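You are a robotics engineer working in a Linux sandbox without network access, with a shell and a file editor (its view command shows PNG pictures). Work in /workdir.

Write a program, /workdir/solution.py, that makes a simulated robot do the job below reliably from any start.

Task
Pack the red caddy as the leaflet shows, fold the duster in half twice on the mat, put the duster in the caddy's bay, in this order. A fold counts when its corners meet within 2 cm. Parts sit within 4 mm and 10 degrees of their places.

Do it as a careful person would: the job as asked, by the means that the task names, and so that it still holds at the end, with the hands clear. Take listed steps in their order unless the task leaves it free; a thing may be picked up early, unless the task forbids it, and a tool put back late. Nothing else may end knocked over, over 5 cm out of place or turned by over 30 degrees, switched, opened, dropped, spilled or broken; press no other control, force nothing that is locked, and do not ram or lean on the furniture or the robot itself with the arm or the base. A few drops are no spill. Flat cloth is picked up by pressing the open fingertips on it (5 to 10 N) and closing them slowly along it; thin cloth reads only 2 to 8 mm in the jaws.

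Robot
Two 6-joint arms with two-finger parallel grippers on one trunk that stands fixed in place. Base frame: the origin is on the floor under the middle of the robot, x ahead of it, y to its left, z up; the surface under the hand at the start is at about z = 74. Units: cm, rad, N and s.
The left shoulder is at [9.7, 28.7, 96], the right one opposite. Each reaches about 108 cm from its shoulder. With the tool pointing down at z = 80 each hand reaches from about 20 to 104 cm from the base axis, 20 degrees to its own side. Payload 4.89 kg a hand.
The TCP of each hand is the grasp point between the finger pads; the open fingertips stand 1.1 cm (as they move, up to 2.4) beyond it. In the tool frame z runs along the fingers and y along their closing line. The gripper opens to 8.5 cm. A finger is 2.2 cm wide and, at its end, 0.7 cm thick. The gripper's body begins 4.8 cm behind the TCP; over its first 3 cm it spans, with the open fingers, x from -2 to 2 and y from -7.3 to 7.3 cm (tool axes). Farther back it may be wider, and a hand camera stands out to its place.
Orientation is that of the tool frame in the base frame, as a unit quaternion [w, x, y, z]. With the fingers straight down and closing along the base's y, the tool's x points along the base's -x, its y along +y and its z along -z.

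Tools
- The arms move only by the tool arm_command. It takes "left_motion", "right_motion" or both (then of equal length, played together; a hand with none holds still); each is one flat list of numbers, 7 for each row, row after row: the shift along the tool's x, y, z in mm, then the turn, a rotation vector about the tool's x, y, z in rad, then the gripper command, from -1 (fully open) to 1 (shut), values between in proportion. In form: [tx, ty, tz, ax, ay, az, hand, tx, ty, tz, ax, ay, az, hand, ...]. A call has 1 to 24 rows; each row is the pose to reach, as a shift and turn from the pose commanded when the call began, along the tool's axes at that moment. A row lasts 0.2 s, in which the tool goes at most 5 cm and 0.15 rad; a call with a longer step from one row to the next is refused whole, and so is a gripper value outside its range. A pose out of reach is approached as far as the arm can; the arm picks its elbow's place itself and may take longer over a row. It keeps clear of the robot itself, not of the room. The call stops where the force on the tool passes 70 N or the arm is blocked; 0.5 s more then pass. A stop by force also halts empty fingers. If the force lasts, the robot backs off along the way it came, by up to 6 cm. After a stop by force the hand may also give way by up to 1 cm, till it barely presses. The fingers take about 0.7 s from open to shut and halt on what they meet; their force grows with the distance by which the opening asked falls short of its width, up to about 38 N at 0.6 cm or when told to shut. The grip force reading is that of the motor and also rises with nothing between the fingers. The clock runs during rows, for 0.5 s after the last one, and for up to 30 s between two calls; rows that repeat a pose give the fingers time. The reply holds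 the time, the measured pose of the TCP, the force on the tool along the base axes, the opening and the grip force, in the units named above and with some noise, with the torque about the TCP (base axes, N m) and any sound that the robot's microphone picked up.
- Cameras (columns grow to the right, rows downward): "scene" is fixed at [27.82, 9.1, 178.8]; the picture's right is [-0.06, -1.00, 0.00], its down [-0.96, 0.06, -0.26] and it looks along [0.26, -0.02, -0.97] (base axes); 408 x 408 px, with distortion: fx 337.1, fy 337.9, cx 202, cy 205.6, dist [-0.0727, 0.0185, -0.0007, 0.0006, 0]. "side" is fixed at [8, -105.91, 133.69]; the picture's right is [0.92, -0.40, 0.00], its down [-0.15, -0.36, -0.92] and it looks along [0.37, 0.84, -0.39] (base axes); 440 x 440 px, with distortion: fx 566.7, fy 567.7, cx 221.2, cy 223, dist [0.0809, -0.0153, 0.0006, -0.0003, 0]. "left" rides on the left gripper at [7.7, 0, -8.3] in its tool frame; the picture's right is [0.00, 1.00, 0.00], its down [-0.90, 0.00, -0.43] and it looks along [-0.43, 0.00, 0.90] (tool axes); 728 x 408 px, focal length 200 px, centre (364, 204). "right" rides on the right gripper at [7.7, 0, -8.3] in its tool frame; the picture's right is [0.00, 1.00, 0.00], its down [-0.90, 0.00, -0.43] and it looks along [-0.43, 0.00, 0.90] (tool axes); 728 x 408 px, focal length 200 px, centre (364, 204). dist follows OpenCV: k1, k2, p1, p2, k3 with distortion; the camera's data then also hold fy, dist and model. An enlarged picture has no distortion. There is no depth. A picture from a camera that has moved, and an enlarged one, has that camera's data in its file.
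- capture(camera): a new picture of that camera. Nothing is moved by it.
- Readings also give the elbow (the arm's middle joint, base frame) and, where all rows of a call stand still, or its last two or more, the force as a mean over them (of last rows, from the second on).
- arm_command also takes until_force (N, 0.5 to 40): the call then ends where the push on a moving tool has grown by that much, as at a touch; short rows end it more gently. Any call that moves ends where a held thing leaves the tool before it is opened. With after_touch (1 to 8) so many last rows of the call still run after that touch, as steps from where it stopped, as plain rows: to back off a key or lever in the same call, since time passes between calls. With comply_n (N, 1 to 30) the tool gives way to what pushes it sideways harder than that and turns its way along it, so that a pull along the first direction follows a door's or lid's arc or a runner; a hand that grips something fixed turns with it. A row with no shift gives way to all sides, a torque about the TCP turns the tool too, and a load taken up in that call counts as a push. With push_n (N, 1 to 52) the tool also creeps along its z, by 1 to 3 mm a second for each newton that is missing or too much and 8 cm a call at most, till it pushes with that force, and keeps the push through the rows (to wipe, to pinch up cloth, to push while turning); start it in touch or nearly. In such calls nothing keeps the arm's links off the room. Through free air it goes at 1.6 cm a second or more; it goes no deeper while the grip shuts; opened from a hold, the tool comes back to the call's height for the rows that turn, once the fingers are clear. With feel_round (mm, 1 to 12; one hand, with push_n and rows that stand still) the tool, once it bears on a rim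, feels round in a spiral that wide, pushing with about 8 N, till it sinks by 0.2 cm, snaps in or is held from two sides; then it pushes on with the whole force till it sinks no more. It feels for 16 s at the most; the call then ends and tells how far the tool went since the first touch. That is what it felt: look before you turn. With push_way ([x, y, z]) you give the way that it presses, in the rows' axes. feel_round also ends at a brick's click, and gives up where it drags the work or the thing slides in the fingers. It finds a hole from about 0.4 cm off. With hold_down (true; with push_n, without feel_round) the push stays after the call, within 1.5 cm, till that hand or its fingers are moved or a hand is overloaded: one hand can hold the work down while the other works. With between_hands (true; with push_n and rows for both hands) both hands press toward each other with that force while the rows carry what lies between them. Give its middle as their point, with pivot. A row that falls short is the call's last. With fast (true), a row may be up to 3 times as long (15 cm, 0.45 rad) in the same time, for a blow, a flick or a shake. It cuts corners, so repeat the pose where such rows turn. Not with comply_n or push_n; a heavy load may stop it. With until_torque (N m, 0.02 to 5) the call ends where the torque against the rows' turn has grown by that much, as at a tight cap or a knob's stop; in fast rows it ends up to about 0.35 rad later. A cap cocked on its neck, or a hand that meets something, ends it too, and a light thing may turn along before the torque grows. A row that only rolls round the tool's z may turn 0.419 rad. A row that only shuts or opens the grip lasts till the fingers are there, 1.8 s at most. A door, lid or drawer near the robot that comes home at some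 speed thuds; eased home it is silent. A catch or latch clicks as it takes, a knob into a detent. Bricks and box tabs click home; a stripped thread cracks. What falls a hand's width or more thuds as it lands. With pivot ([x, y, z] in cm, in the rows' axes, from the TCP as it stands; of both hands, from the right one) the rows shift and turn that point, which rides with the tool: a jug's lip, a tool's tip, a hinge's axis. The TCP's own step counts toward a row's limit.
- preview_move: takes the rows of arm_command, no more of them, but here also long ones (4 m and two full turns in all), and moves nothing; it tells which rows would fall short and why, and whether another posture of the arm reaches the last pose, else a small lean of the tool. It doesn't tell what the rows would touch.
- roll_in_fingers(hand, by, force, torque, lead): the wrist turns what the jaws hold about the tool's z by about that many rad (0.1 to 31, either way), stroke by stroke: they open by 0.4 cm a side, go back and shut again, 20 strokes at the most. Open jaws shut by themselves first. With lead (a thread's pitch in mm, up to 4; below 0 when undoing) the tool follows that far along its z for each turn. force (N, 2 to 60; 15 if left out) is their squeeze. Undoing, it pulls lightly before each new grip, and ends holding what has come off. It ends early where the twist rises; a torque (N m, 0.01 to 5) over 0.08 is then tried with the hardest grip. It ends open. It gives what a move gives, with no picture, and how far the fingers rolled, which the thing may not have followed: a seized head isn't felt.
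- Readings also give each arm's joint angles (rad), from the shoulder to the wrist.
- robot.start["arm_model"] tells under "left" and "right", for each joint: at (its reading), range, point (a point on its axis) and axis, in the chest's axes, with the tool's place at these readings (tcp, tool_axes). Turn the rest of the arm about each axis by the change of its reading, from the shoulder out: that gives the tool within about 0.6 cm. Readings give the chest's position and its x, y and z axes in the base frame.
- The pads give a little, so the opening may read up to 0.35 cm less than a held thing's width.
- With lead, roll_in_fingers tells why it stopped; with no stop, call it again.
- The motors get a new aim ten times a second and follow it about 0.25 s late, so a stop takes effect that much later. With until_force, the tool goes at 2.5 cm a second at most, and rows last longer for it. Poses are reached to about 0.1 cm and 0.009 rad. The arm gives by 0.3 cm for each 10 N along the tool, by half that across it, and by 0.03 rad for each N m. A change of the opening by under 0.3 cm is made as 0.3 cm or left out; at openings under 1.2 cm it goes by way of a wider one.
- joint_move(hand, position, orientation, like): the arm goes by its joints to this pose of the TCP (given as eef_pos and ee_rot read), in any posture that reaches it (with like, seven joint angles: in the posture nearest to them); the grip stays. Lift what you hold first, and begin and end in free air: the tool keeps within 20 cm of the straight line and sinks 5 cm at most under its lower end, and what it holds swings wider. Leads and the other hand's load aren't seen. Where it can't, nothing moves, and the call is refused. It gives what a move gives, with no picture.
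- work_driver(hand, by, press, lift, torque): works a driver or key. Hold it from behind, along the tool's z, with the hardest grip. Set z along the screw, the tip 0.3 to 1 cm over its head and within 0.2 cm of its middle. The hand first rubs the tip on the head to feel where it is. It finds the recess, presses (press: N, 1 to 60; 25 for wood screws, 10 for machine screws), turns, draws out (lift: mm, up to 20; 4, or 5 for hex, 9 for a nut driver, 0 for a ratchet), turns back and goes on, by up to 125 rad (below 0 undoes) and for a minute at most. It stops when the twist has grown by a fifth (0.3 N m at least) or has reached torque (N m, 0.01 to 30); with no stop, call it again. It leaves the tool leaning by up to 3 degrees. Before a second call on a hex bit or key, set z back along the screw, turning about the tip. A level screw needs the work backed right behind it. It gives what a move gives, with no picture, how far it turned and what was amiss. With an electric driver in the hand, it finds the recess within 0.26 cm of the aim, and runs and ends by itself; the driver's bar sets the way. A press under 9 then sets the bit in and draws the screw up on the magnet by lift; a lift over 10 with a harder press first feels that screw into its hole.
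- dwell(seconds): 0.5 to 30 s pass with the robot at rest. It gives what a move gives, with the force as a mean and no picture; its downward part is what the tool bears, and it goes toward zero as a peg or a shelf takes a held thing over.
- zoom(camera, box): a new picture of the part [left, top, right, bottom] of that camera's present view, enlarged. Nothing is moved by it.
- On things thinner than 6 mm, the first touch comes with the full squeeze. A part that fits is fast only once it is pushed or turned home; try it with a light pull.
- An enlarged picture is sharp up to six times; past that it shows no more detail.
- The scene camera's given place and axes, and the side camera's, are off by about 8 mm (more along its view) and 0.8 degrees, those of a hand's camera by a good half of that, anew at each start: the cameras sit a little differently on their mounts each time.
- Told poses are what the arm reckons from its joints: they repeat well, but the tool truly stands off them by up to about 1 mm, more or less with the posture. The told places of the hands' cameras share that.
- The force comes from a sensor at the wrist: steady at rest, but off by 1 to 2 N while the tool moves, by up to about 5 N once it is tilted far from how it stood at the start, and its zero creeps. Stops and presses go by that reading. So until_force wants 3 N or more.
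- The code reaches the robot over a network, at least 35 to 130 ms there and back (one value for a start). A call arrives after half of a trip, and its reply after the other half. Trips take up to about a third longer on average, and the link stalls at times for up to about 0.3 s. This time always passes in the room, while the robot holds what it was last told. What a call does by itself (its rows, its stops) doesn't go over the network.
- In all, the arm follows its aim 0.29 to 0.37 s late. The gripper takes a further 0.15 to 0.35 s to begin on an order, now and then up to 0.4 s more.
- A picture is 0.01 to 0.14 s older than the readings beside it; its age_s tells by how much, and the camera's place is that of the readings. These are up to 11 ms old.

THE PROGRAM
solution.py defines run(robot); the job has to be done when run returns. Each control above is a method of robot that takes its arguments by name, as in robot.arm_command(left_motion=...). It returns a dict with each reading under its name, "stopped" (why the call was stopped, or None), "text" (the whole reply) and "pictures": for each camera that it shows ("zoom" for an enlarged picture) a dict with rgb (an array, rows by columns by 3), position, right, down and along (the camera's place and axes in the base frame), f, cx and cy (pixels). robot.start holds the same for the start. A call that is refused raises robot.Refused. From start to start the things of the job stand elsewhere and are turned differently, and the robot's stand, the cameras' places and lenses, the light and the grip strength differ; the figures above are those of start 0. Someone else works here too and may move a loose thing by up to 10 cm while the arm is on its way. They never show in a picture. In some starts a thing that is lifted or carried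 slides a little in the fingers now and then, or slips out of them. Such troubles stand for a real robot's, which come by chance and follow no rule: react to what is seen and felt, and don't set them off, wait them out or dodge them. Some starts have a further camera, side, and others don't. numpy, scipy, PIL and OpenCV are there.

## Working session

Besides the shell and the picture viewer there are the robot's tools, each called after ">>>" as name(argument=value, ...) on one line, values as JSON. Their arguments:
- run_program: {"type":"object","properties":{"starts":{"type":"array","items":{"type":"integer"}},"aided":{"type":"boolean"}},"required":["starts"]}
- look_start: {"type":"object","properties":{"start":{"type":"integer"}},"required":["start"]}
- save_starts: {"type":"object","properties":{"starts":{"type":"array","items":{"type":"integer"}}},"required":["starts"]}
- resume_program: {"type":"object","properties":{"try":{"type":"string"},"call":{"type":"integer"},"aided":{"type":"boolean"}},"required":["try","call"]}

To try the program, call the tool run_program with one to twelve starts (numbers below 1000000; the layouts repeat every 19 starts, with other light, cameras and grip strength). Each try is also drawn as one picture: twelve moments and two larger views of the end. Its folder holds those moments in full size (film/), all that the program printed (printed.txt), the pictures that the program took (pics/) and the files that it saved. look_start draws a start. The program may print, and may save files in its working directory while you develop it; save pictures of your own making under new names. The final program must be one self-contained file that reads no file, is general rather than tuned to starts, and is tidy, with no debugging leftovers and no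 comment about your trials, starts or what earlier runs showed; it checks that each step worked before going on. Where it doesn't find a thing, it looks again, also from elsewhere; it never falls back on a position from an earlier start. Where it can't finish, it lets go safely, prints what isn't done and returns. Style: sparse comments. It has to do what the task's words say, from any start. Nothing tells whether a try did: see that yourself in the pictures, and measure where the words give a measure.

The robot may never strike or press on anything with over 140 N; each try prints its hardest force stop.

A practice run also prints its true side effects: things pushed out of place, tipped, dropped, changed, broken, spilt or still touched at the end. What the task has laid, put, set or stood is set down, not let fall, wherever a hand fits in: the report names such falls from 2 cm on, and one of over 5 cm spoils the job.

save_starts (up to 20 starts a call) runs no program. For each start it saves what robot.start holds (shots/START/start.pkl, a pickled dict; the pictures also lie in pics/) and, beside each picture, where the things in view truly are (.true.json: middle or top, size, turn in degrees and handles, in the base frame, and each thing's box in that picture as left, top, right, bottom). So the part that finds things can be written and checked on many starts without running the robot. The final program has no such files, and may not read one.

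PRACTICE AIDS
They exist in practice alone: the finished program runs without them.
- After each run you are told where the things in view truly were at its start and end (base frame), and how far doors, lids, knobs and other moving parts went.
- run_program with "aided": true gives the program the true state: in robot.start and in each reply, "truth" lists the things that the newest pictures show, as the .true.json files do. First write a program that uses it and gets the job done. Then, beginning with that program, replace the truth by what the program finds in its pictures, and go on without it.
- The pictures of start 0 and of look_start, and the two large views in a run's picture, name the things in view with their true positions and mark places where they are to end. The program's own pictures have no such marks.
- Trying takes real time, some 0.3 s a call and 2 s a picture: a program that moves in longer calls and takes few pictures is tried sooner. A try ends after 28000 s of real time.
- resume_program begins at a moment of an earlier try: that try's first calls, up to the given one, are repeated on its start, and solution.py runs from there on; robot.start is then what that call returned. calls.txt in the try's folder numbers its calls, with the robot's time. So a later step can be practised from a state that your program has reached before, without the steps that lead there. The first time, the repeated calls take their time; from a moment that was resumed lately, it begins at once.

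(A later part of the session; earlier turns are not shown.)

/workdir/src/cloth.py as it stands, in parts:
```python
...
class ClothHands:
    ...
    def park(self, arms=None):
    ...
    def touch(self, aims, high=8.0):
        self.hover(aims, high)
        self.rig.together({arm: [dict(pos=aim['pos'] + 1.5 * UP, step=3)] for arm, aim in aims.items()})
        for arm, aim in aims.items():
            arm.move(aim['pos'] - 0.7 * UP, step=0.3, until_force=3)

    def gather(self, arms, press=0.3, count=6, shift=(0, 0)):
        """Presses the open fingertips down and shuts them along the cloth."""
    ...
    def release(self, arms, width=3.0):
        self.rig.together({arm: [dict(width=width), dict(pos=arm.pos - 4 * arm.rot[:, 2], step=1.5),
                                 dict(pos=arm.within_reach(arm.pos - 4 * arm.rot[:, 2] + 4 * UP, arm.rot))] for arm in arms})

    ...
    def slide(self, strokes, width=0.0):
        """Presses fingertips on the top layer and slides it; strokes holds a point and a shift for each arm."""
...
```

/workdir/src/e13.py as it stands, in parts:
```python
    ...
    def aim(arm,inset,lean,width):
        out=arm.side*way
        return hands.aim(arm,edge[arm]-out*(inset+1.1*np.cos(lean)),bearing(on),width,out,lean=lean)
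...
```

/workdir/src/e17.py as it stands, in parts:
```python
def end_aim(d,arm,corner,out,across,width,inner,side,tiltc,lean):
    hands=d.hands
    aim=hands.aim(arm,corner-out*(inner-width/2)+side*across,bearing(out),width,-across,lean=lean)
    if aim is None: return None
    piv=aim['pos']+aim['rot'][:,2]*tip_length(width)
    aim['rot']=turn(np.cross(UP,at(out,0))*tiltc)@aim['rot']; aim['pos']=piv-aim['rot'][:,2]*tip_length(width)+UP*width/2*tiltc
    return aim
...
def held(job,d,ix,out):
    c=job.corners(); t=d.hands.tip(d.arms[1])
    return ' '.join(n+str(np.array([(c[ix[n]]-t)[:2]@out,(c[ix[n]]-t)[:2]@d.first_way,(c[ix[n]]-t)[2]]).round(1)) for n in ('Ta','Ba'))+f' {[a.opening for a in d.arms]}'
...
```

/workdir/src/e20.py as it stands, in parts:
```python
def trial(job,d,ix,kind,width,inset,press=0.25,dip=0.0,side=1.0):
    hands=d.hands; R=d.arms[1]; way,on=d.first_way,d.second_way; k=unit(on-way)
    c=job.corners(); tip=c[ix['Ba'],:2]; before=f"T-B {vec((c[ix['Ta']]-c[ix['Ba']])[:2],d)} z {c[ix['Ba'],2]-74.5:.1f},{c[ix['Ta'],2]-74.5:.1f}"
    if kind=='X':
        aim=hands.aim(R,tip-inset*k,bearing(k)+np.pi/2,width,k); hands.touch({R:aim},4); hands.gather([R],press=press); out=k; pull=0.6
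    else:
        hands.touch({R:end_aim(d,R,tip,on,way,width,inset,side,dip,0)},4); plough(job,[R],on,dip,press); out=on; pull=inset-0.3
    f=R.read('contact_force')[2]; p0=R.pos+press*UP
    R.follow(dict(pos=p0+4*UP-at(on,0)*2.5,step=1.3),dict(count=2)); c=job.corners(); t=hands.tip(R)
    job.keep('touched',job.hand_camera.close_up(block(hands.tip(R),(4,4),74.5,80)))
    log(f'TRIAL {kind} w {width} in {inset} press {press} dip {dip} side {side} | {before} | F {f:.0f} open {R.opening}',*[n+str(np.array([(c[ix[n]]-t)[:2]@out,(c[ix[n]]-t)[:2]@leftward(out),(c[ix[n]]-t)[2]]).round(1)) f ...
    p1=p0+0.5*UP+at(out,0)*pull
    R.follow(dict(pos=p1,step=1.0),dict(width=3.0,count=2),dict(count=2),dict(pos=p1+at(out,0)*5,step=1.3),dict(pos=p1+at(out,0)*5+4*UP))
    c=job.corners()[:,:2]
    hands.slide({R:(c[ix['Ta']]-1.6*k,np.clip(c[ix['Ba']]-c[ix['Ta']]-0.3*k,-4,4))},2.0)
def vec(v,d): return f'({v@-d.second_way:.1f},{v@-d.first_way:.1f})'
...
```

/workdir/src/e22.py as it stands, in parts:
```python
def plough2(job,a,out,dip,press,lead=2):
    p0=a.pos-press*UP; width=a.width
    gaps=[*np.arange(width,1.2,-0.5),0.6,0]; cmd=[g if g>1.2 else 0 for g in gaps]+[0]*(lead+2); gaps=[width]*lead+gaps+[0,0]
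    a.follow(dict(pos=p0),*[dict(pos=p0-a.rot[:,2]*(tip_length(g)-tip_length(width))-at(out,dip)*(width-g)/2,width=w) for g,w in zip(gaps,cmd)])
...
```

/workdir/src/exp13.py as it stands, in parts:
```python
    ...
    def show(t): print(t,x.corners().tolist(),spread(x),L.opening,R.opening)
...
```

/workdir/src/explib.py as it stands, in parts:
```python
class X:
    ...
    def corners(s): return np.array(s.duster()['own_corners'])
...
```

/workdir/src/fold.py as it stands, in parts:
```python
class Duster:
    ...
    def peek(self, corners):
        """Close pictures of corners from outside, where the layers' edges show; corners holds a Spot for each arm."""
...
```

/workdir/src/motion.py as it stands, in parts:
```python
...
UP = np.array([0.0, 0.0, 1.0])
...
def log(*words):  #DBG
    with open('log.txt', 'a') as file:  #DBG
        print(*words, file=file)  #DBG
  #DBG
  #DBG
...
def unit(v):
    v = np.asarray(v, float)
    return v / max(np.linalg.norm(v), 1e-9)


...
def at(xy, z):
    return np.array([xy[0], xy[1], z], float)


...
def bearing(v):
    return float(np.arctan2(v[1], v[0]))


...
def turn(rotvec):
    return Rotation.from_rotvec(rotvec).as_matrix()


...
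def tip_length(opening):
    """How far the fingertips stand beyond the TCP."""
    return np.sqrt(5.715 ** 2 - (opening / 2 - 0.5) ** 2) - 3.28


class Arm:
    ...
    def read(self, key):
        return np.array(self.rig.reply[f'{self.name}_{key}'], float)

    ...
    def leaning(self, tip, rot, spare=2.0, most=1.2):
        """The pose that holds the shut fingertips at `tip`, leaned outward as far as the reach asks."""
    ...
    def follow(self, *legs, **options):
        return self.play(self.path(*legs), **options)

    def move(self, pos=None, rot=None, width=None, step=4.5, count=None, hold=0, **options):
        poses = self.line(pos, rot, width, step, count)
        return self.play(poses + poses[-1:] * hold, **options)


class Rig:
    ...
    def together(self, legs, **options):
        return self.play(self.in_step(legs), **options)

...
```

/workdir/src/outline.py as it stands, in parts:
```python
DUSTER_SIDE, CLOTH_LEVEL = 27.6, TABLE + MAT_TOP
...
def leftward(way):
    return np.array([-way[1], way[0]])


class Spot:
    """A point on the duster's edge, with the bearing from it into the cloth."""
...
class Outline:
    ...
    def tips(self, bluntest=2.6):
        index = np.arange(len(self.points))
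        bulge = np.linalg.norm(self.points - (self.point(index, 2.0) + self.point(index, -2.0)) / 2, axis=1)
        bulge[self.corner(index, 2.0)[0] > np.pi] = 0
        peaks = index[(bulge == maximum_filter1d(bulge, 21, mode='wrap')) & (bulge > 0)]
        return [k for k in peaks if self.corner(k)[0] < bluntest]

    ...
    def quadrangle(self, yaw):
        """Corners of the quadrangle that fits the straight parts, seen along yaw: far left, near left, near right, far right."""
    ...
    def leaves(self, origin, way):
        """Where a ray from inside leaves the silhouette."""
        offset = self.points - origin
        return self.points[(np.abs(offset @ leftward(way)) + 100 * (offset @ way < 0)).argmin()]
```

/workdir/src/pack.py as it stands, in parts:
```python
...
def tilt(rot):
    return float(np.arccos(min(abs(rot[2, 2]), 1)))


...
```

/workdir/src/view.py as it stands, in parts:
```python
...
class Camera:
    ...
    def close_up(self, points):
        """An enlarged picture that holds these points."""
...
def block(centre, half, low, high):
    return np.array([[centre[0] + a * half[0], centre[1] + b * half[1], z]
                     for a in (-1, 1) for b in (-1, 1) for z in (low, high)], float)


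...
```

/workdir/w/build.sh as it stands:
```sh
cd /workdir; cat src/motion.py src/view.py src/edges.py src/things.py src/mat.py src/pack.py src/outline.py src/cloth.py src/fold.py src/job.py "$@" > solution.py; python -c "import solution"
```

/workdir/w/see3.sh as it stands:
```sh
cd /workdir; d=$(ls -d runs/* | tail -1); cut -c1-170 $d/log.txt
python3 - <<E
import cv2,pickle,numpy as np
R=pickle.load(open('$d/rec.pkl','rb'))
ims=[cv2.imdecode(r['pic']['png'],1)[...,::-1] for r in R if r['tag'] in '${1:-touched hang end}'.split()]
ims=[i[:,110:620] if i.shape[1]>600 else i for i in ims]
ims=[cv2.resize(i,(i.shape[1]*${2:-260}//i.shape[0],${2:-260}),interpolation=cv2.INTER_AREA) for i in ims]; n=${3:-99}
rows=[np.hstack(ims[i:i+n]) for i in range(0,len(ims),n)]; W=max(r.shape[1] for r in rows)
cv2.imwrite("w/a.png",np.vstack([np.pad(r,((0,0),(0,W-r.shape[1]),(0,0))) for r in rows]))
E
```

View /workdir/w/a.png

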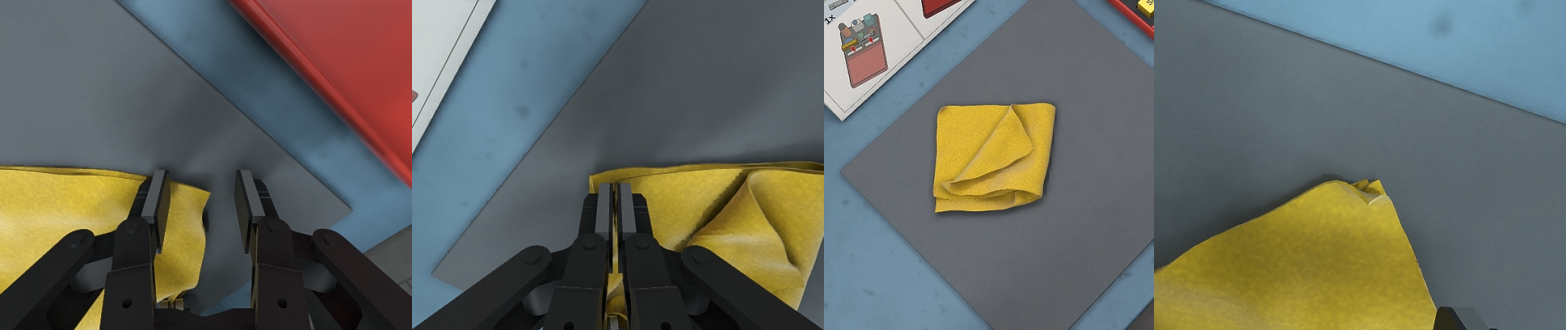

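```bash
cd /workdir; cat >> src/e22.py <<'E'
def xx_fold(job,d,ix,o,xw=5.4,xin=1.3,xgap=1.3,cover=1.0,high=0.15,clean=0.6,cside=1.2,tiltend=0.7,short=1.4,endh=1.0,opn=3.0,roll=0.0,cturn=0):
    hands=d.hands; L,R=d.arms; way,on=d.first_way,d.second_way
    q=o.quadrangle(bearing(way)); out=unit(q[1]-q[2]); across=leftward(-out); k=unit(out-across)
    tip=o.points[(o.points@k).argmax()]
    crease=o.leaves(q[0]-2.5*out-4*across,across); ca=o.leaves(crease-cside*across-2*out,out)
    def pic(tag): job.keep(tag,job.hand_camera.close_up(block(hands.tip(R),(6,6),74.5,78)))
    hands.touch({R:hands.aim(R,tip-xin*k,bearing(k)+np.pi/2,xw,k)},6); floor=R.pos-tip_length(xw)*UP
    p0=R.pos-0.2*UP
    R.follow(dict(pos=p0),dict(pos=p0+UP*(tip_length(xgap)-tip_length(xw)),width=xgap,count=5),dict(count=3)); job.show(' squeezed')
    up=R.pos+(0.2+high)*UP; c=job.corners()[:,:2]; inner=min(c[ix['Ta']]@k,c[ix['Ba']]@k); shift=inner-cover+1.1-R.pos[:2]@k; log('shift',round(shift,2))
    R.follow(dict(pos=up),dict(pos=up+at(shift*k,0),step=0.5),dict(count=2)); job.show(' drawn'); pic('touched')
    R.move(width=0); job.show(' shut'); log('   ',held(job,d,ix,out))
    t0=hands.tip(R)[:2]; R.follow(dict(pos=R.pos+3*UP-at(k,0)*1.0,step=1),dict(count=2)); log('    up',held(job,d,ix,out)); pic('touched')
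    hands.touch({L:end_aim(d,L,ca,out,-across,4.2,3.2,0,0.1,clean)},6); plough2(job,L,out,0.1,0.3); job.show(f' crease {L.opening}')
    arms=d.arms; tips={L:hands.tip(L)[:2],R:t0}; rots={a:a.rot for a in arms}
    span=(tips[R]-q[2])@out-short; axis=np.cross(UP,at(-out,0))
    def go(*st):
        job.rig.together({a:[dict(**a.leaning(at(tips[a]-(s-2.2*(a is L)*min(1,s/span))*out,CLOTH_LEVEL+h),turn(axis*t)@turn(UP*roll*(a is R)*min(1,2*s/span))@rots[a],1.0),step=step) for s,h,t,step in st] for a in arms})
    go((3,4,0,1.2),(span/2,span/2*0.95,0,1.5)); log('    apex',held(job,d,ix,out))
    go((span-3,4,tiltend*0.8,1.5),(span,endh+0.6,tiltend,1.0)); job.show(' laid'); log('   ',held(job,d,ix,out)); pic('touched')
    job.rig.together({a:[dict(width=opn,count=2),dict(count=3)] for a in arms}); job.show(' opened')
    hands.release(arms,opn); job.show(' released'); hands.park([R])
    for n in range(2):
        c=job.corners(); kk=unit(-out-across)
        job.keep('end',d.peek({L:Spot(q[2],bearing(-kk))})[0])
        hands.slide({L:(c[ix['Ba'],:2]-(0.5,2.0)[n]*kk,(0,0.6)[n]*kk)},2.0); job.show(' pressed')
end_fold=xx_fold
E
cat > w/p.py <<'E'
NAMES={0:'Tb',1:'Bb',2:'Ba',3:'Ta'}; FIX=[-0.009,0.002,0.002,-0.125,-0.041,-0.364]
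P=dict(tiltend=0.5,roll=0.8)
E
sh w/build.sh src/dbg.py src/e13.py src/e17.py src/e22.py w/p.py
```

```text
(no output)
```

>>> resume_program(try="047_start13", call=279, aided=true)

```text
start 13: the program ran to its end; ended at 605 s after 49 calls; force stops 0; side effects: none; picture: runs/073_start13/film.png
truly, at the start (base frame, cm): breakdown caddy middle [76.5, -38.5, 75.3], turned -90.0 degrees; chain lube can middle [86.0, -18.5, 79.4], turned -90.0 degrees; brake fluid bottle middle [86.0, 3.5, 78.4], turned -90.0 degrees; bulb carton middle [86.0, -7.5, 77.3], turned -90.0 degrees; patch tin middle [75.5, -7.5, 75.7], turned -90.0 degrees; fuse carton middle [65.5, -18.5, 75.6], turned -90.0 degrees; tape roll middle [75.5, 3.5, 75.4], turned -90.0 degrees; spark plug carton middle [75.5, -18.5, 75.6], turned -90.0 degrees; box spanner middle [65.5, -2.5, 75.5], turned -90.0 degrees; duster middle [92.3, 24.4, 76.0], its own corners [[85.7, 31.3, 75.3], [90.9, 24.9, 74.2], [88.4, 19.4, 77.6], [97.4, 33.9, 74.1]], 29% lying open; mat top [75.5, -7.5, 74.5], turned -90.0 degrees; caddy's bay top [67.9, -38.5, 74.3], turned -90.0 degrees; rubber mat middle [75.5, -7.5, 74.2], turned -90.0 degrees
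truly, at the end (base frame, cm): breakdown caddy middle [76.5, -38.5, 75.3], turned -90.0 degrees; chain lube can middle [91.2, -32.3, 80.3], turned -90.0 degrees; brake fluid bottle middle [91.2, -38.5, 79.3], turned -90.0 degrees; bulb carton middle [91.0, -44.7, 78.2], turned -90.0 degrees; patch tin middle [85.0, -32.4, 76.6], turned -90.0 degrees; fuse carton middle [85.0, -38.7, 76.5], turned -90.0 degrees; tape roll middle [85.2, -44.7, 76.3], turned -90.0 degrees; spark plug carton middle [79.5, -33.8, 76.5], turned -90.0 degrees; box spanner middle [79.6, -43.3, 76.4], turned -90.0 degrees; duster middle [81.5, -2.7, 75.5], its own corners [[88.5, -4.6, 74.7], [88.5, -4.3, 74.6], [89.5, -4.1, 76.5], [90.0, -2.1, 75.1]], 24% lying open; mat top [75.6, -7.5, 74.5], turned -90.0 degrees; caddy's bay top [67.9, -38.5, 74.3], turned -90.0 degrees; rubber mat middle [75.6, -7.5, 74.2], turned -90.0 degrees; leaflet middle [106.7, -14.8, 87.3], turned -89.0 degrees
```

```bash
cd /workdir; sh w/see3.sh "touched end" 300 4
```

```text
start t518 Ba(-14.1,6.4,0.9) Bb(13.3,7.6,0.1) Ta(-11.6,5.8,0.5) Tb(15.2,4.0,0.7) [2.6, 4.1]
 slid t531 Ba(-14.3,6.4,0.4) Bb(13.3,7.6,0.1) Ta(-14.0,6.5,0.4) Tb(12.9,7.8,0.8) [0.3, 0.8]
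TIDY 356 t534 Ba(-14.3,6.4,0.4) Bb(13.3,7.6,0.1) Ta(-14.0,6.5,0.4) Tb(12.9,7.8,0.8) [0.3, 0.8]
 squeezed t546 Ba(-13.7,6.5,0.7) Bb(12.7,8.1,0.1) Ta(-13.1,6.0,0.8) Tb(12.3,8.2,0.8) [0.8, 0.8]
shift 0.25
 drawn t547 Ba(-13.9,6.2,1.0) Bb(12.7,8.1,0.1) Ta(-13.3,6.2,1.0) Tb(12.3,8.2,0.8) [0.6, 0.8]
 shut t549 Ba(-13.7,6.4,1.0) Bb(12.7,8.1,0.1) Ta(-13.3,6.1,1.0) Tb(12.2,8.3,0.8) [0.5, 0.8]
    Ta[-0.2 -0.3  0.7] Ba[ 0.2 -0.6  0.7] [0.0, 0.82]
    up Ta[-0.1 -0.3  0.7] Ba[ 0.2 -0.5  0.8] [0.0, 0.75]
 crease 0.2 t561 Ba(-13.0,5.5,4.1) Bb(12.7,8.2,0.1) Ta(-12.6,5.4,4.0) Tb(12.3,8.3,0.8) [0.5, 0.8]
    apex Ta[-0.4 -0.1  0.7] Ba[ 0.2 -0.5  0.9] [0.17, 0.75]
 laid t568 Ba(11.9,7.9,2.6) Bb(12.7,8.2,0.1) Ta(12.4,7.6,2.3) Tb(12.6,8.3,0.2) 2.7
    Ta[-0.3 -0.   0.7] Ba[ 0.2 -0.3  1. ] [0.17, 0.75]
 opened t570 Ba(11.3,8.3,2.6) Bb(12.7,8.2,0.1) Ta(12.4,7.1,3.5) Tb(12.6,8.3,0.2) 3.6
 released t572 Ba(12.9,8.3,2.3) Bb(12.7,8.2,0.1) Ta(14.4,7.8,1.7) Tb(12.4,8.3,0.2) 2.5
 pressed t588 Ba(13.4,8.4,1.4) Bb(12.7,8.2,0.1) Ta(15.0,7.6,0.8) Tb(12.4,8.3,0.2) 2.7
 pressed t596 Ba(13.6,8.8,2.0) Bb(12.7,8.2,0.1) Ta(15.3,7.7,0.6) Tb(12.5,8.4,0.2) 2.9
FOLD2 178 t601 Ba(13.6,8.8,2.0) Bb(12.7,8.2,0.1) Ta(15.3,7.7,0.6) Tb(12.5,8.4,0.2) 2.9
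```

View /workdir/w/a.png

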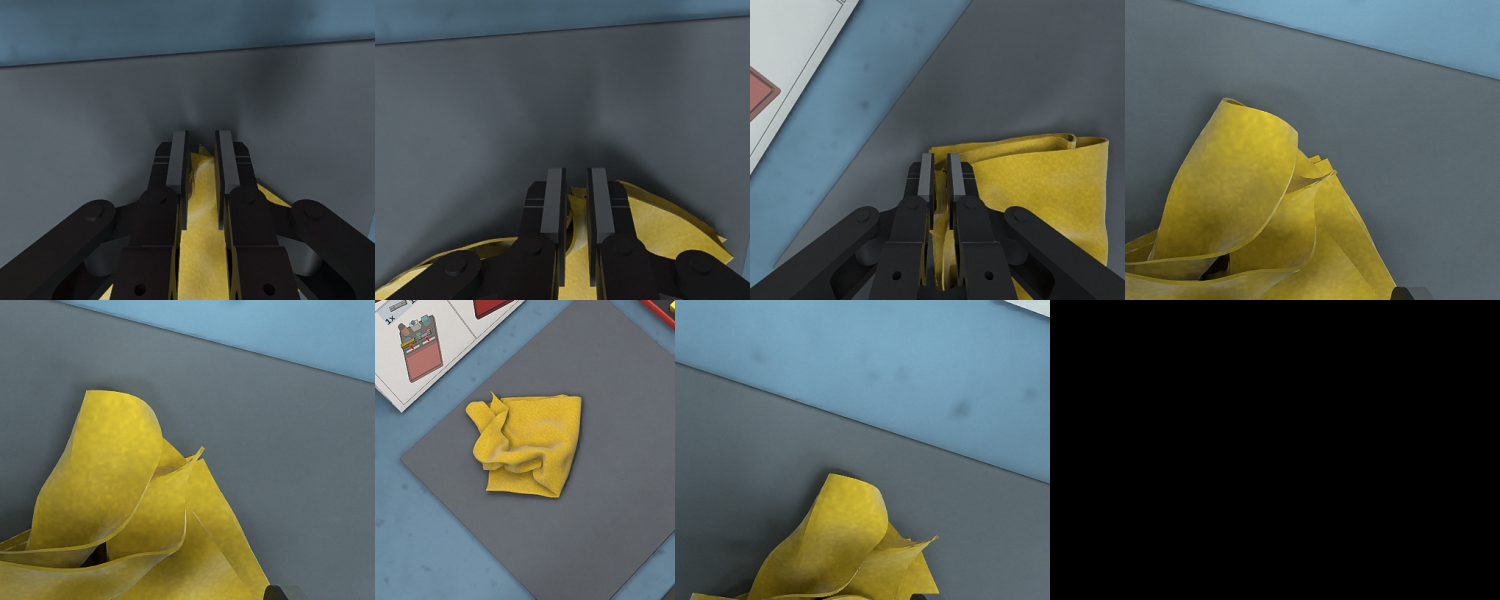

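```bash
cd /workdir; python3 - <<'E'
s=open('src/e20.py').read()
s=s.replace("out=k; pull=0.6","out=k; pull=0.3")
s=s.replace("""    hands.slide({R:(c[ix['Ta']]-1.6*k,np.clip(c[ix['Ba']]-c[ix['Ta']]-0.3*k,-4,4))},2.0)""","""    hands.slide({R:(c[ix['Ta']]-1.3*k,np.clip(c[ix['Ba']]-c[ix['Ta']]-0.1*k,-4,4))},2.0)""")
open('src/e20.py','w').write(s)
E
cat > w/p.py <<'E'
NAMES={0:'Tb',1:'Bb',2:'Ba',3:'Ta'}; FIX=[-0.009,0.002,0.002,-0.125,-0.041,-0.364]
VAR=[('X',3.8,0.2),('X',3.8,0.0),('X',4.2,0.6),('X',3.8,0.2),('X',3.8,0.4),('X',3.8,-0.2)]
E
sh w/build.sh src/dbg.py src/e13.py src/e17.py src/e20.py w/p.py
```

```text
(no output)
```

>>> resume_program(try="047_start13", call=279, aided=true)

```text
start 13: the program ran to its end; ended at 686 s after 77 calls; force stops 0; side effects: none; picture: runs/074_start13/film.png
truly, at the start (base frame, cm): breakdown caddy middle [76.5, -38.5, 75.3], turned -90.0 degrees; chain lube can middle [86.0, -18.5, 79.4], turned -90.0 degrees; brake fluid bottle middle [86.0, 3.5, 78.4], turned -90.0 degrees; bulb carton middle [86.0, -7.5, 77.3], turned -90.0 degrees; patch tin middle [75.5, -7.5, 75.7], turned -90.0 degrees; fuse carton middle [65.5, -18.5, 75.6], turned -90.0 degrees; tape roll middle [75.5, 3.5, 75.4], turned -90.0 degrees; spark plug carton middle [75.5, -18.5, 75.6], turned -90.0 degrees; box spanner middle [65.5, -2.5, 75.5], turned -90.0 degrees; duster middle [92.3, 24.4, 76.0], its own corners [[85.7, 31.3, 75.3], [90.9, 24.9, 74.2], [88.4, 19.4, 77.6], [97.4, 33.9, 74.1]], 29% lying open; mat top [75.5, -7.5, 74.5], turned -90.0 degrees; caddy's bay top [67.9, -38.5, 74.3], turned -90.0 degrees; rubber mat middle [75.5, -7.5, 74.2], turned -90.0 degrees
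truly, at the end (base frame, cm): breakdown caddy middle [76.4, -38.9, 75.3], turned -89.0 degrees; chain lube can middle [91.0, -32.4, 80.3], turned -89.0 degrees; brake fluid bottle middle [91.1, -38.6, 79.3], turned -89.0 degrees; bulb carton middle [91.1, -44.8, 78.2], turned -89.0 degrees; patch tin middle [84.9, -32.6, 76.6], turned -89.0 degrees; fuse carton middle [85.0, -38.9, 76.5], turned -89.0 degrees; tape roll middle [85.2, -44.9, 76.3], turned -89.0 degrees; spark plug carton middle [79.3, -34.2, 76.5], turned -88.0 degrees; box spanner middle [79.6, -43.7, 76.4], turned -89.0 degrees; duster middle [72.2, -10.8, 75.1], its own corners [[86.7, -10.3, 74.6], [86.6, -7.8, 74.6], [63.6, -22.8, 75.5], [63.8, -23.0, 75.3]], 49% lying open; mat top [75.5, -7.5, 74.5], turned -90.0 degrees; caddy's bay top [67.8, -39.1, 74.3], turned -89.0 degrees; rubber mat middle [75.5, -7.5, 74.2], turned -90.0 degrees; leaflet middle [106.7, -14.8, 87.3], turned -89.0 degrees
```

```bash
cd /workdir; sh w/see3.sh "touched end" 260 6
```

```text
start t518 Ba(-14.1,6.4,0.9) Bb(13.3,7.6,0.1) Ta(-11.6,5.8,0.5) Tb(15.2,4.0,0.7) [2.6, 4.1]
 slid t531 Ba(-14.3,6.4,0.4) Bb(13.3,7.6,0.1) Ta(-14.0,6.5,0.4) Tb(12.9,7.8,0.6) [0.3, 0.6]
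TRIAL X w 3.8 in 0.2 press 0.25 dip 0.0 side 1.0 | T-B (0.3,0.1) z 0.4,0.4 | F 8 open 0.2 Ta[-0.5 -0.1  0.8] Ba[-0.  -0.1  0.2] mat [0. 0.]
TRIAL X w 3.8 in 0.0 press 0.25 dip 0.0 side 1.0 | T-B (-0.1,0.1) z 0.4,0.5 | F 8 open 0.2 Ta[-0.9 -0.   1.4] Ba[-0.7 -0.   1.4] mat [0. 0.]
TRIAL X w 4.2 in 0.6 press 0.25 dip 0.0 side 1.0 | T-B (0.1,0.1) z 0.5,0.5 | F 4 open 0.27 Ta[0.1 0.  1.4] Ba[ 0.5 -0.1  1. ] mat [0. 0.]
TRIAL X w 3.8 in 0.2 press 0.25 dip 0.0 side 1.0 | T-B (0.1,0.4) z 0.4,0.3 | F 5 open 0.24 Ta[ 0.2 -0.   1.1] Ba[ 0.2 -0.   0.6] mat [0. 0.]
TRIAL X w 3.8 in 0.4 press 0.25 dip 0.0 side 1.0 | T-B (0.0,0.4) z 0.6,0.4 | F 5 open 0.2 Ta[0.3 0.  1.3] Ba[0.6 0.  0.2] mat [0. 0.]
TRIAL X w 3.8 in -0.2 press 0.25 dip 0.0 side 1.0 | T-B (-0.1,0.4) z 1.0,0.7 | F 5 open 0.24 Ta[ 0.2 -0.   1.2] Ba[-0.  -0.   0.2] mat [0. 0.]
```

View /workdir/w/a.png

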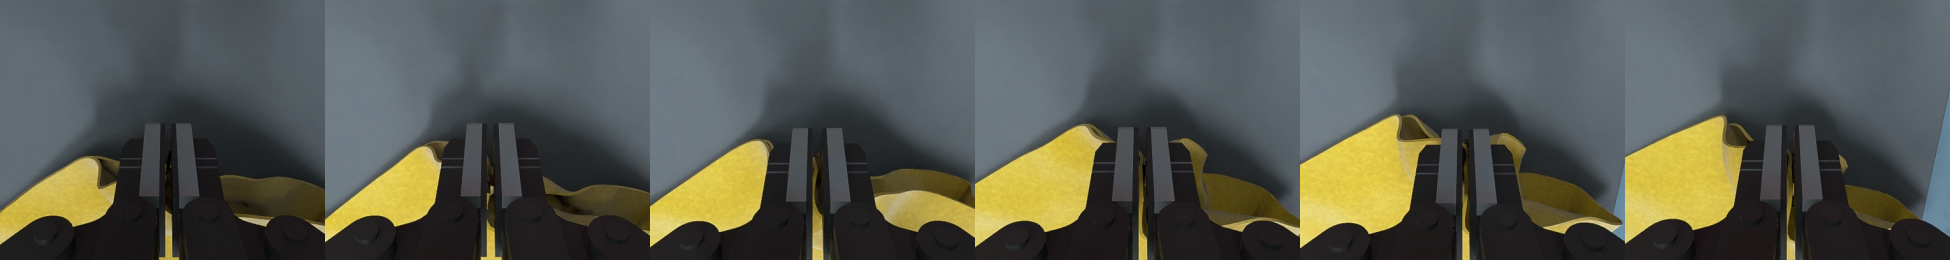

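```bash
cd /workdir; python3 - <<'E'
s=open('src/e22.py').read()
a=s.index("floor=R.pos"); b=s.index("    t0=hands.tip(R)")
s=s[:a]+"hands.gather([R],press=0.25); job.show(' shut'); log('   ',held(job,d,ix,out))\n"+s[b:]
s=s.replace("(s-2.2*(a is L)*min(1,s/span))","(s-lback*(a is L)*min(1,s/span))").replace("roll=0.0,cturn=0","roll=0.0,lback=2.2")
open('src/e22.py','w').write(s)
E
cat > w/p.py <<'E'
NAMES={0:'Tb',1:'Bb',2:'Ba',3:'Ta'}; FIX=[-0.009,0.002,0.002,-0.125,-0.041,-0.364]
P=dict(tiltend=0.5,roll=0.8,xw=3.8,xin=0.2,short=1.0,lback=3.0)
E
sh w/build.sh src/dbg.py src/e13.py src/e17.py src/e22.py w/p.py
```

```text
(no output)
```

>>> resume_program(try="047_start13", call=279, aided=true)

```text
start 13: the program ran to its end; ended at 608 s after 46 calls; force stops 0; side effects: none; picture: runs/075_start13/film.png
truly, at the start (base frame, cm): breakdown caddy middle [76.5, -38.5, 75.3], turned -90.0 degrees; chain lube can middle [86.0, -18.5, 79.4], turned -90.0 degrees; brake fluid bottle middle [86.0, 3.5, 78.4], turned -90.0 degrees; bulb carton middle [86.0, -7.5, 77.3], turned -90.0 degrees; patch tin middle [75.5, -7.5, 75.7], turned -90.0 degrees; fuse carton middle [65.5, -18.5, 75.6], turned -90.0 degrees; tape roll middle [75.5, 3.5, 75.4], turned -90.0 degrees; spark plug carton middle [75.5, -18.5, 75.6], turned -90.0 degrees; box spanner middle [65.5, -2.5, 75.5], turned -90.0 degrees; duster middle [92.3, 24.4, 76.0], its own corners [[85.7, 31.3, 75.3], [90.9, 24.9, 74.2], [88.4, 19.4, 77.6], [97.4, 33.9, 74.1]], 29% lying open; mat top [75.5, -7.5, 74.5], turned -90.0 degrees; caddy's bay top [67.9, -38.5, 74.3], turned -90.0 degrees; rubber mat middle [75.5, -7.5, 74.2], turned -90.0 degrees
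truly, at the end (base frame, cm): breakdown caddy middle [76.5, -38.5, 75.3], turned -90.0 degrees; chain lube can middle [91.2, -32.3, 80.3], turned -90.0 degrees; brake fluid bottle middle [91.2, -38.5, 79.3], turned -90.0 degrees; bulb carton middle [91.0, -44.7, 78.2], turned -90.0 degrees; patch tin middle [85.0, -32.4, 76.6], turned -90.0 degrees; fuse carton middle [85.0, -38.7, 76.5], turned -90.0 degrees; tape roll middle [85.2, -44.7, 76.3], turned -90.0 degrees; spark plug carton middle [79.5, -33.8, 76.5], turned -90.0 degrees; box spanner middle [79.6, -43.3, 76.4], turned -90.0 degrees; duster middle [80.7, -2.7, 75.2], its own corners [[89.3, -3.5, 74.7], [88.6, -3.5, 74.6], [88.1, -4.7, 76.1], [90.8, -1.0, 75.5]], 27% lying open; mat top [75.5, -7.5, 74.5], turned -90.0 degrees; caddy's bay top [67.9, -38.5, 74.3], turned -90.0 degrees; rubber mat middle [75.5, -7.5, 74.2], turned -90.0 degrees; leaflet middle [106.7, -14.8, 87.3], turned -89.0 degrees
```

```bash
cd /workdir; sh w/see3.sh "touched end" 300 3
```

```text
start t518 Ba(-14.1,6.4,0.9) Bb(13.3,7.6,0.1) Ta(-11.6,5.8,0.5) Tb(15.2,4.0,0.7) [2.6, 4.1]
 slid t531 Ba(-14.3,6.4,0.4) Bb(13.3,7.6,0.1) Ta(-13.9,6.6,0.4) Tb(12.9,7.8,0.8) [0.4, 0.8]
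TIDY 356 t534 Ba(-14.3,6.4,0.4) Bb(13.3,7.6,0.1) Ta(-13.9,6.6,0.4) Tb(12.9,7.8,0.8) [0.4, 0.8]
 shut t550 Ba(-13.9,6.4,0.2) Bb(13.3,7.6,0.1) Ta(-13.2,6.2,0.5) Tb(12.9,7.8,0.8) [0.7, 0.8]
    Ta[-0.7  0.3  0.8] Ba[-0.1  0.1  0.5] [0.0, 0.75]
    up Ta[-0.5  0.4  0.6] Ba[-0.1  0.1  0.5] [0.0, 0.2]
 crease 0.24 t562 Ba(-13.2,5.7,3.2) Bb(13.4,7.7,0.1) Ta(-12.7,5.4,3.4) Tb(13.0,7.8,0.8) [0.5, 0.8]
    apex Ta[0.  0.8 0.7] Ba[-0.   0.2  0.5] [0.24, 0.2]
 laid t569 Ba(12.6,8.2,2.2) Bb(13.4,7.7,0.1) Ta(12.7,7.6,2.2) Tb(13.6,7.8,0.2) 2.3
    Ta[-0.1  0.8  0.6] Ba[-0.1  0.2  0.6] [0.24, 0.2]
 opened t572 Ba(11.5,8.3,1.7) Bb(13.4,7.7,0.1) Ta(13.6,7.1,2.8) Tb(13.7,7.9,0.2) 2.8
 released t574 Ba(12.7,7.8,2.6) Bb(13.4,7.7,0.1) Ta(16.5,7.2,1.1) Tb(13.7,8.1,0.2) 4.2
 pressed t590 Ba(12.0,8.1,1.3) Bb(13.4,7.7,0.1) Ta(16.5,7.2,1.2) Tb(13.8,8.0,0.2) 4.6
 pressed t600 Ba(12.2,8.2,1.6) Bb(13.4,7.7,0.1) Ta(16.7,7.5,1.0) Tb(13.9,8.2,0.2) 4.6
FOLD2 198 t604 Ba(12.2,8.2,1.6) Bb(13.4,7.7,0.1) Ta(16.7,7.5,1.0) Tb(13.9,8.2,0.2) 4.6
```

View /workdir/w/a.png

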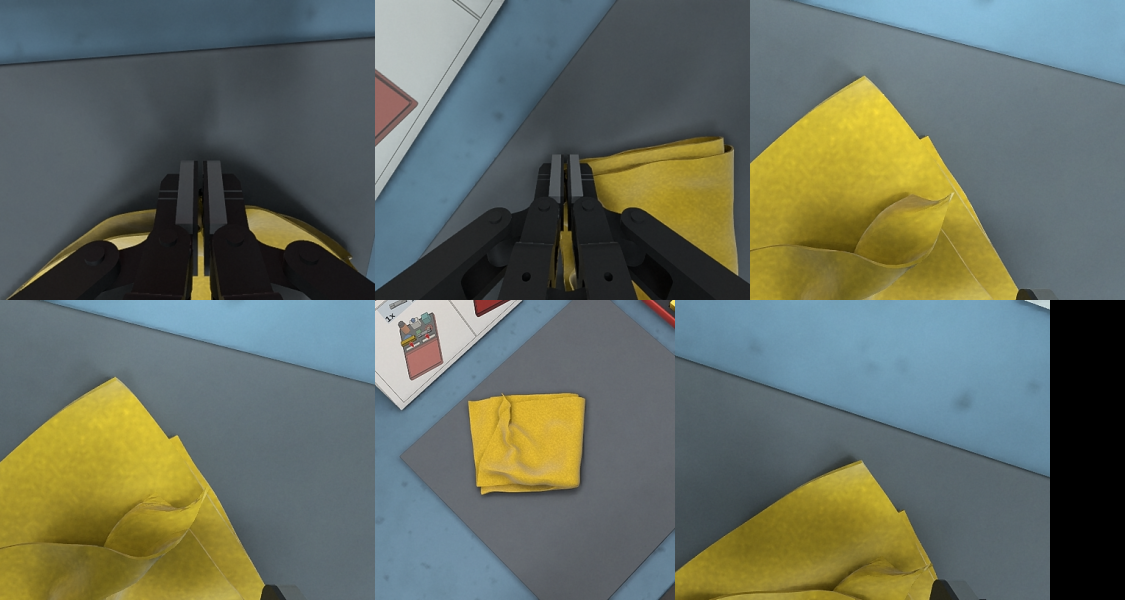

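```bash
cd /workdir; python3 - <<'E'
s=open('src/e22.py').read()
old=s[s.index("    go((3,4,0,1.2),(span/2,span/2*0.95,0,1.5)); log('    apex'"):s.index("job.show(' laid'); log('   ',held(job,d,ix,out)); pic('touched')\n    job.rig.together({a:[dict(width=opn,count=2),dict(count=3)] for a in arms}); job.show(' opened')\n    hands.release")]
s=s.replace(old,"""    r=span/2
    go((3,4,0,1.2),(r*0.55,r*0.75,0,1.5),(r,r*0.95,0,1.5)); log('    apex',held(job,d,ix,out))
    go(*[(r+r*np.sin(t),endh+(r*0.95-endh)*np.cos(t),tiltend*np.sin(t),1.2) for t in np.linspace(0,np.pi/2,7)[1:]]); log('    tilt',tilt(R.rot),tilt(L.rot)); """)
open('src/e22.py','w').write(s)
E
cat > w/p.py <<'E'
NAMES={0:'Tb',1:'Bb',2:'Ba',3:'Ta'}; FIX=[-0.009,0.002,0.002,-0.125,-0.041,-0.364]
P=dict(tiltend=0.5,roll=1.57,xw=3.8,xin=0.2,short=1.0,lback=3.0,endh=0.9,opn=2.2)
E
sh w/build.sh src/dbg.py src/e13.py src/e17.py src/e22.py w/p.py
```

```text
(no output)
```

>>> resume_program(try="047_start13", call=279, aided=true)

```text
start 13: the program ran to its end; ended at 610 s after 46 calls; force stops 0; side effects: none; picture: runs/076_start13/film.png
truly, at the start (base frame, cm): breakdown caddy middle [76.5, -38.5, 75.3], turned -90.0 degrees; chain lube can middle [86.0, -18.5, 79.4], turned -90.0 degrees; brake fluid bottle middle [86.0, 3.5, 78.4], turned -90.0 degrees; bulb carton middle [86.0, -7.5, 77.3], turned -90.0 degrees; patch tin middle [75.5, -7.5, 75.7], turned -90.0 degrees; fuse carton middle [65.5, -18.5, 75.6], turned -90.0 degrees; tape roll middle [75.5, 3.5, 75.4], turned -90.0 degrees; spark plug carton middle [75.5, -18.5, 75.6], turned -90.0 degrees; box spanner middle [65.5, -2.5, 75.5], turned -90.0 degrees; duster middle [92.3, 24.4, 76.0], its own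 corners [[85.7, 31.3, 75.3], [90.9, 24.9, 74.2], [88.4, 19.4, 77.6], [97.4, 33.9, 74.1]], 29% lying open; mat top [75.5, -7.5, 74.5], turned -90.0 degrees; caddy's bay top [67.9, -38.5, 74.3], turned -90.0 degrees; rubber mat middle [75.5, -7.5, 74.2], turned -90.0 degrees
truly, at the end (base frame, cm): breakdown caddy middle [76.5, -38.5, 75.3], turned -90.0 degrees; chain lube can middle [91.2, -32.3, 80.3], turned -90.0 degrees; brake fluid bottle middle [91.2, -38.5, 79.3], turned -90.0 degrees; bulb carton middle [91.0, -44.7, 78.2], turned -90.0 degrees; patch tin middle [85.0, -32.4, 76.6], turned -90.0 degrees; fuse carton middle [85.0, -38.7, 76.5], turned -90.0 degrees; tape roll middle [85.2, -44.7, 76.3], turned -90.0 degrees; spark plug carton middle [79.5, -33.8, 76.5], turned -90.0 degrees; box spanner middle [79.6, -43.3, 76.4], turned -90.0 degrees; duster middle [80.7, -5.0, 75.3], its own corners [[89.7, -5.2, 75.0], [89.7, -4.6, 74.6], [88.4, -5.3, 76.2], [88.5, -2.8, 75.0]], 25% lying open; mat top [77.3, -6.5, 74.5], turned -91.0 degrees; caddy's bay top [67.9, -38.5, 74.3], turned -90.0 degrees; rubber mat middle [77.3, -6.5, 74.2], turned -91.0 degrees; leaflet middle [106.7, -14.8, 87.3], turned -89.0 degrees
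```

```bash
cd /workdir; sh w/see3.sh "touched end" 300 3
```

```text
start t518 Ba(-14.1,6.4,0.9) Bb(13.3,7.6,0.1) Ta(-11.6,5.8,0.5) Tb(15.2,4.0,0.7) [2.6, 4.1]
 slid t531 Ba(-14.3,6.4,0.1) Bb(13.3,7.6,0.1) Ta(-13.8,6.2,0.3) Tb(12.9,7.8,0.8) [0.6, 0.8]
TIDY 355 t535 Ba(-14.3,6.4,0.1) Bb(13.3,7.6,0.1) Ta(-13.8,6.2,0.3) Tb(12.9,7.8,0.8) [0.6, 0.8]
 shut t550 Ba(-14.0,5.8,0.9) Bb(13.2,7.7,0.1) Ta(-13.5,5.9,0.3) Tb(12.9,7.9,0.8) [0.8, 0.8]
    Ta[-0.6  0.2  0.6] Ba[-0.1  0.3  1.2] [0.0, 0.65]
    up Ta[-0.4  0.4  0.4] Ba[-0.2  0.2  1. ] [0.0, 0.24]
 crease 0.0 t562 Ba(-13.2,5.2,3.7) Bb(13.4,9.3,0.1) Ta(-12.9,5.1,3.1) Tb(12.8,9.7,0.8) [0.7, 1.0]
    apex Ta[0.4 0.6 0.4] Ba[0.2 0.1 1. ] [0.0, 0.24]
    tilt 0.202127314666108 0.7079751529322194
 laid t571 Ba(12.3,7.8,1.8) Bb(13.4,9.3,0.1) Ta(12.1,7.4,1.1) Tb(12.9,9.6,0.4) 2.5
    Ta[0.4 0.6 0.2] Ba[0.2 0.2 0.9] [0.0, 0.24]
 opened t573 Ba(12.3,7.8,2.2) Bb(13.4,9.3,0.1) Ta(12.3,6.4,0.8) Tb(12.9,9.6,0.4) 3.3
 released t575 Ba(12.4,8.0,2.2) Bb(13.4,9.3,0.1) Ta(13.1,6.6,1.3) Tb(12.9,9.6,0.8) 3.1
 pressed t592 Ba(12.1,8.3,1.8) Bb(13.4,9.3,0.1) Ta(13.5,6.7,0.5) Tb(12.9,9.6,0.5) 3.0
 pressed t601 Ba(12.0,8.8,1.7) Bb(13.4,9.3,0.1) Ta(13.8,7.1,0.5) Tb(12.9,9.7,0.5) 2.8
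FOLD2 187 t606 Ba(12.0,8.8,1.7) Bb(13.4,9.3,0.1) Ta(13.8,7.1,0.5) Tb(12.9,9.7,0.5) 2.8
```

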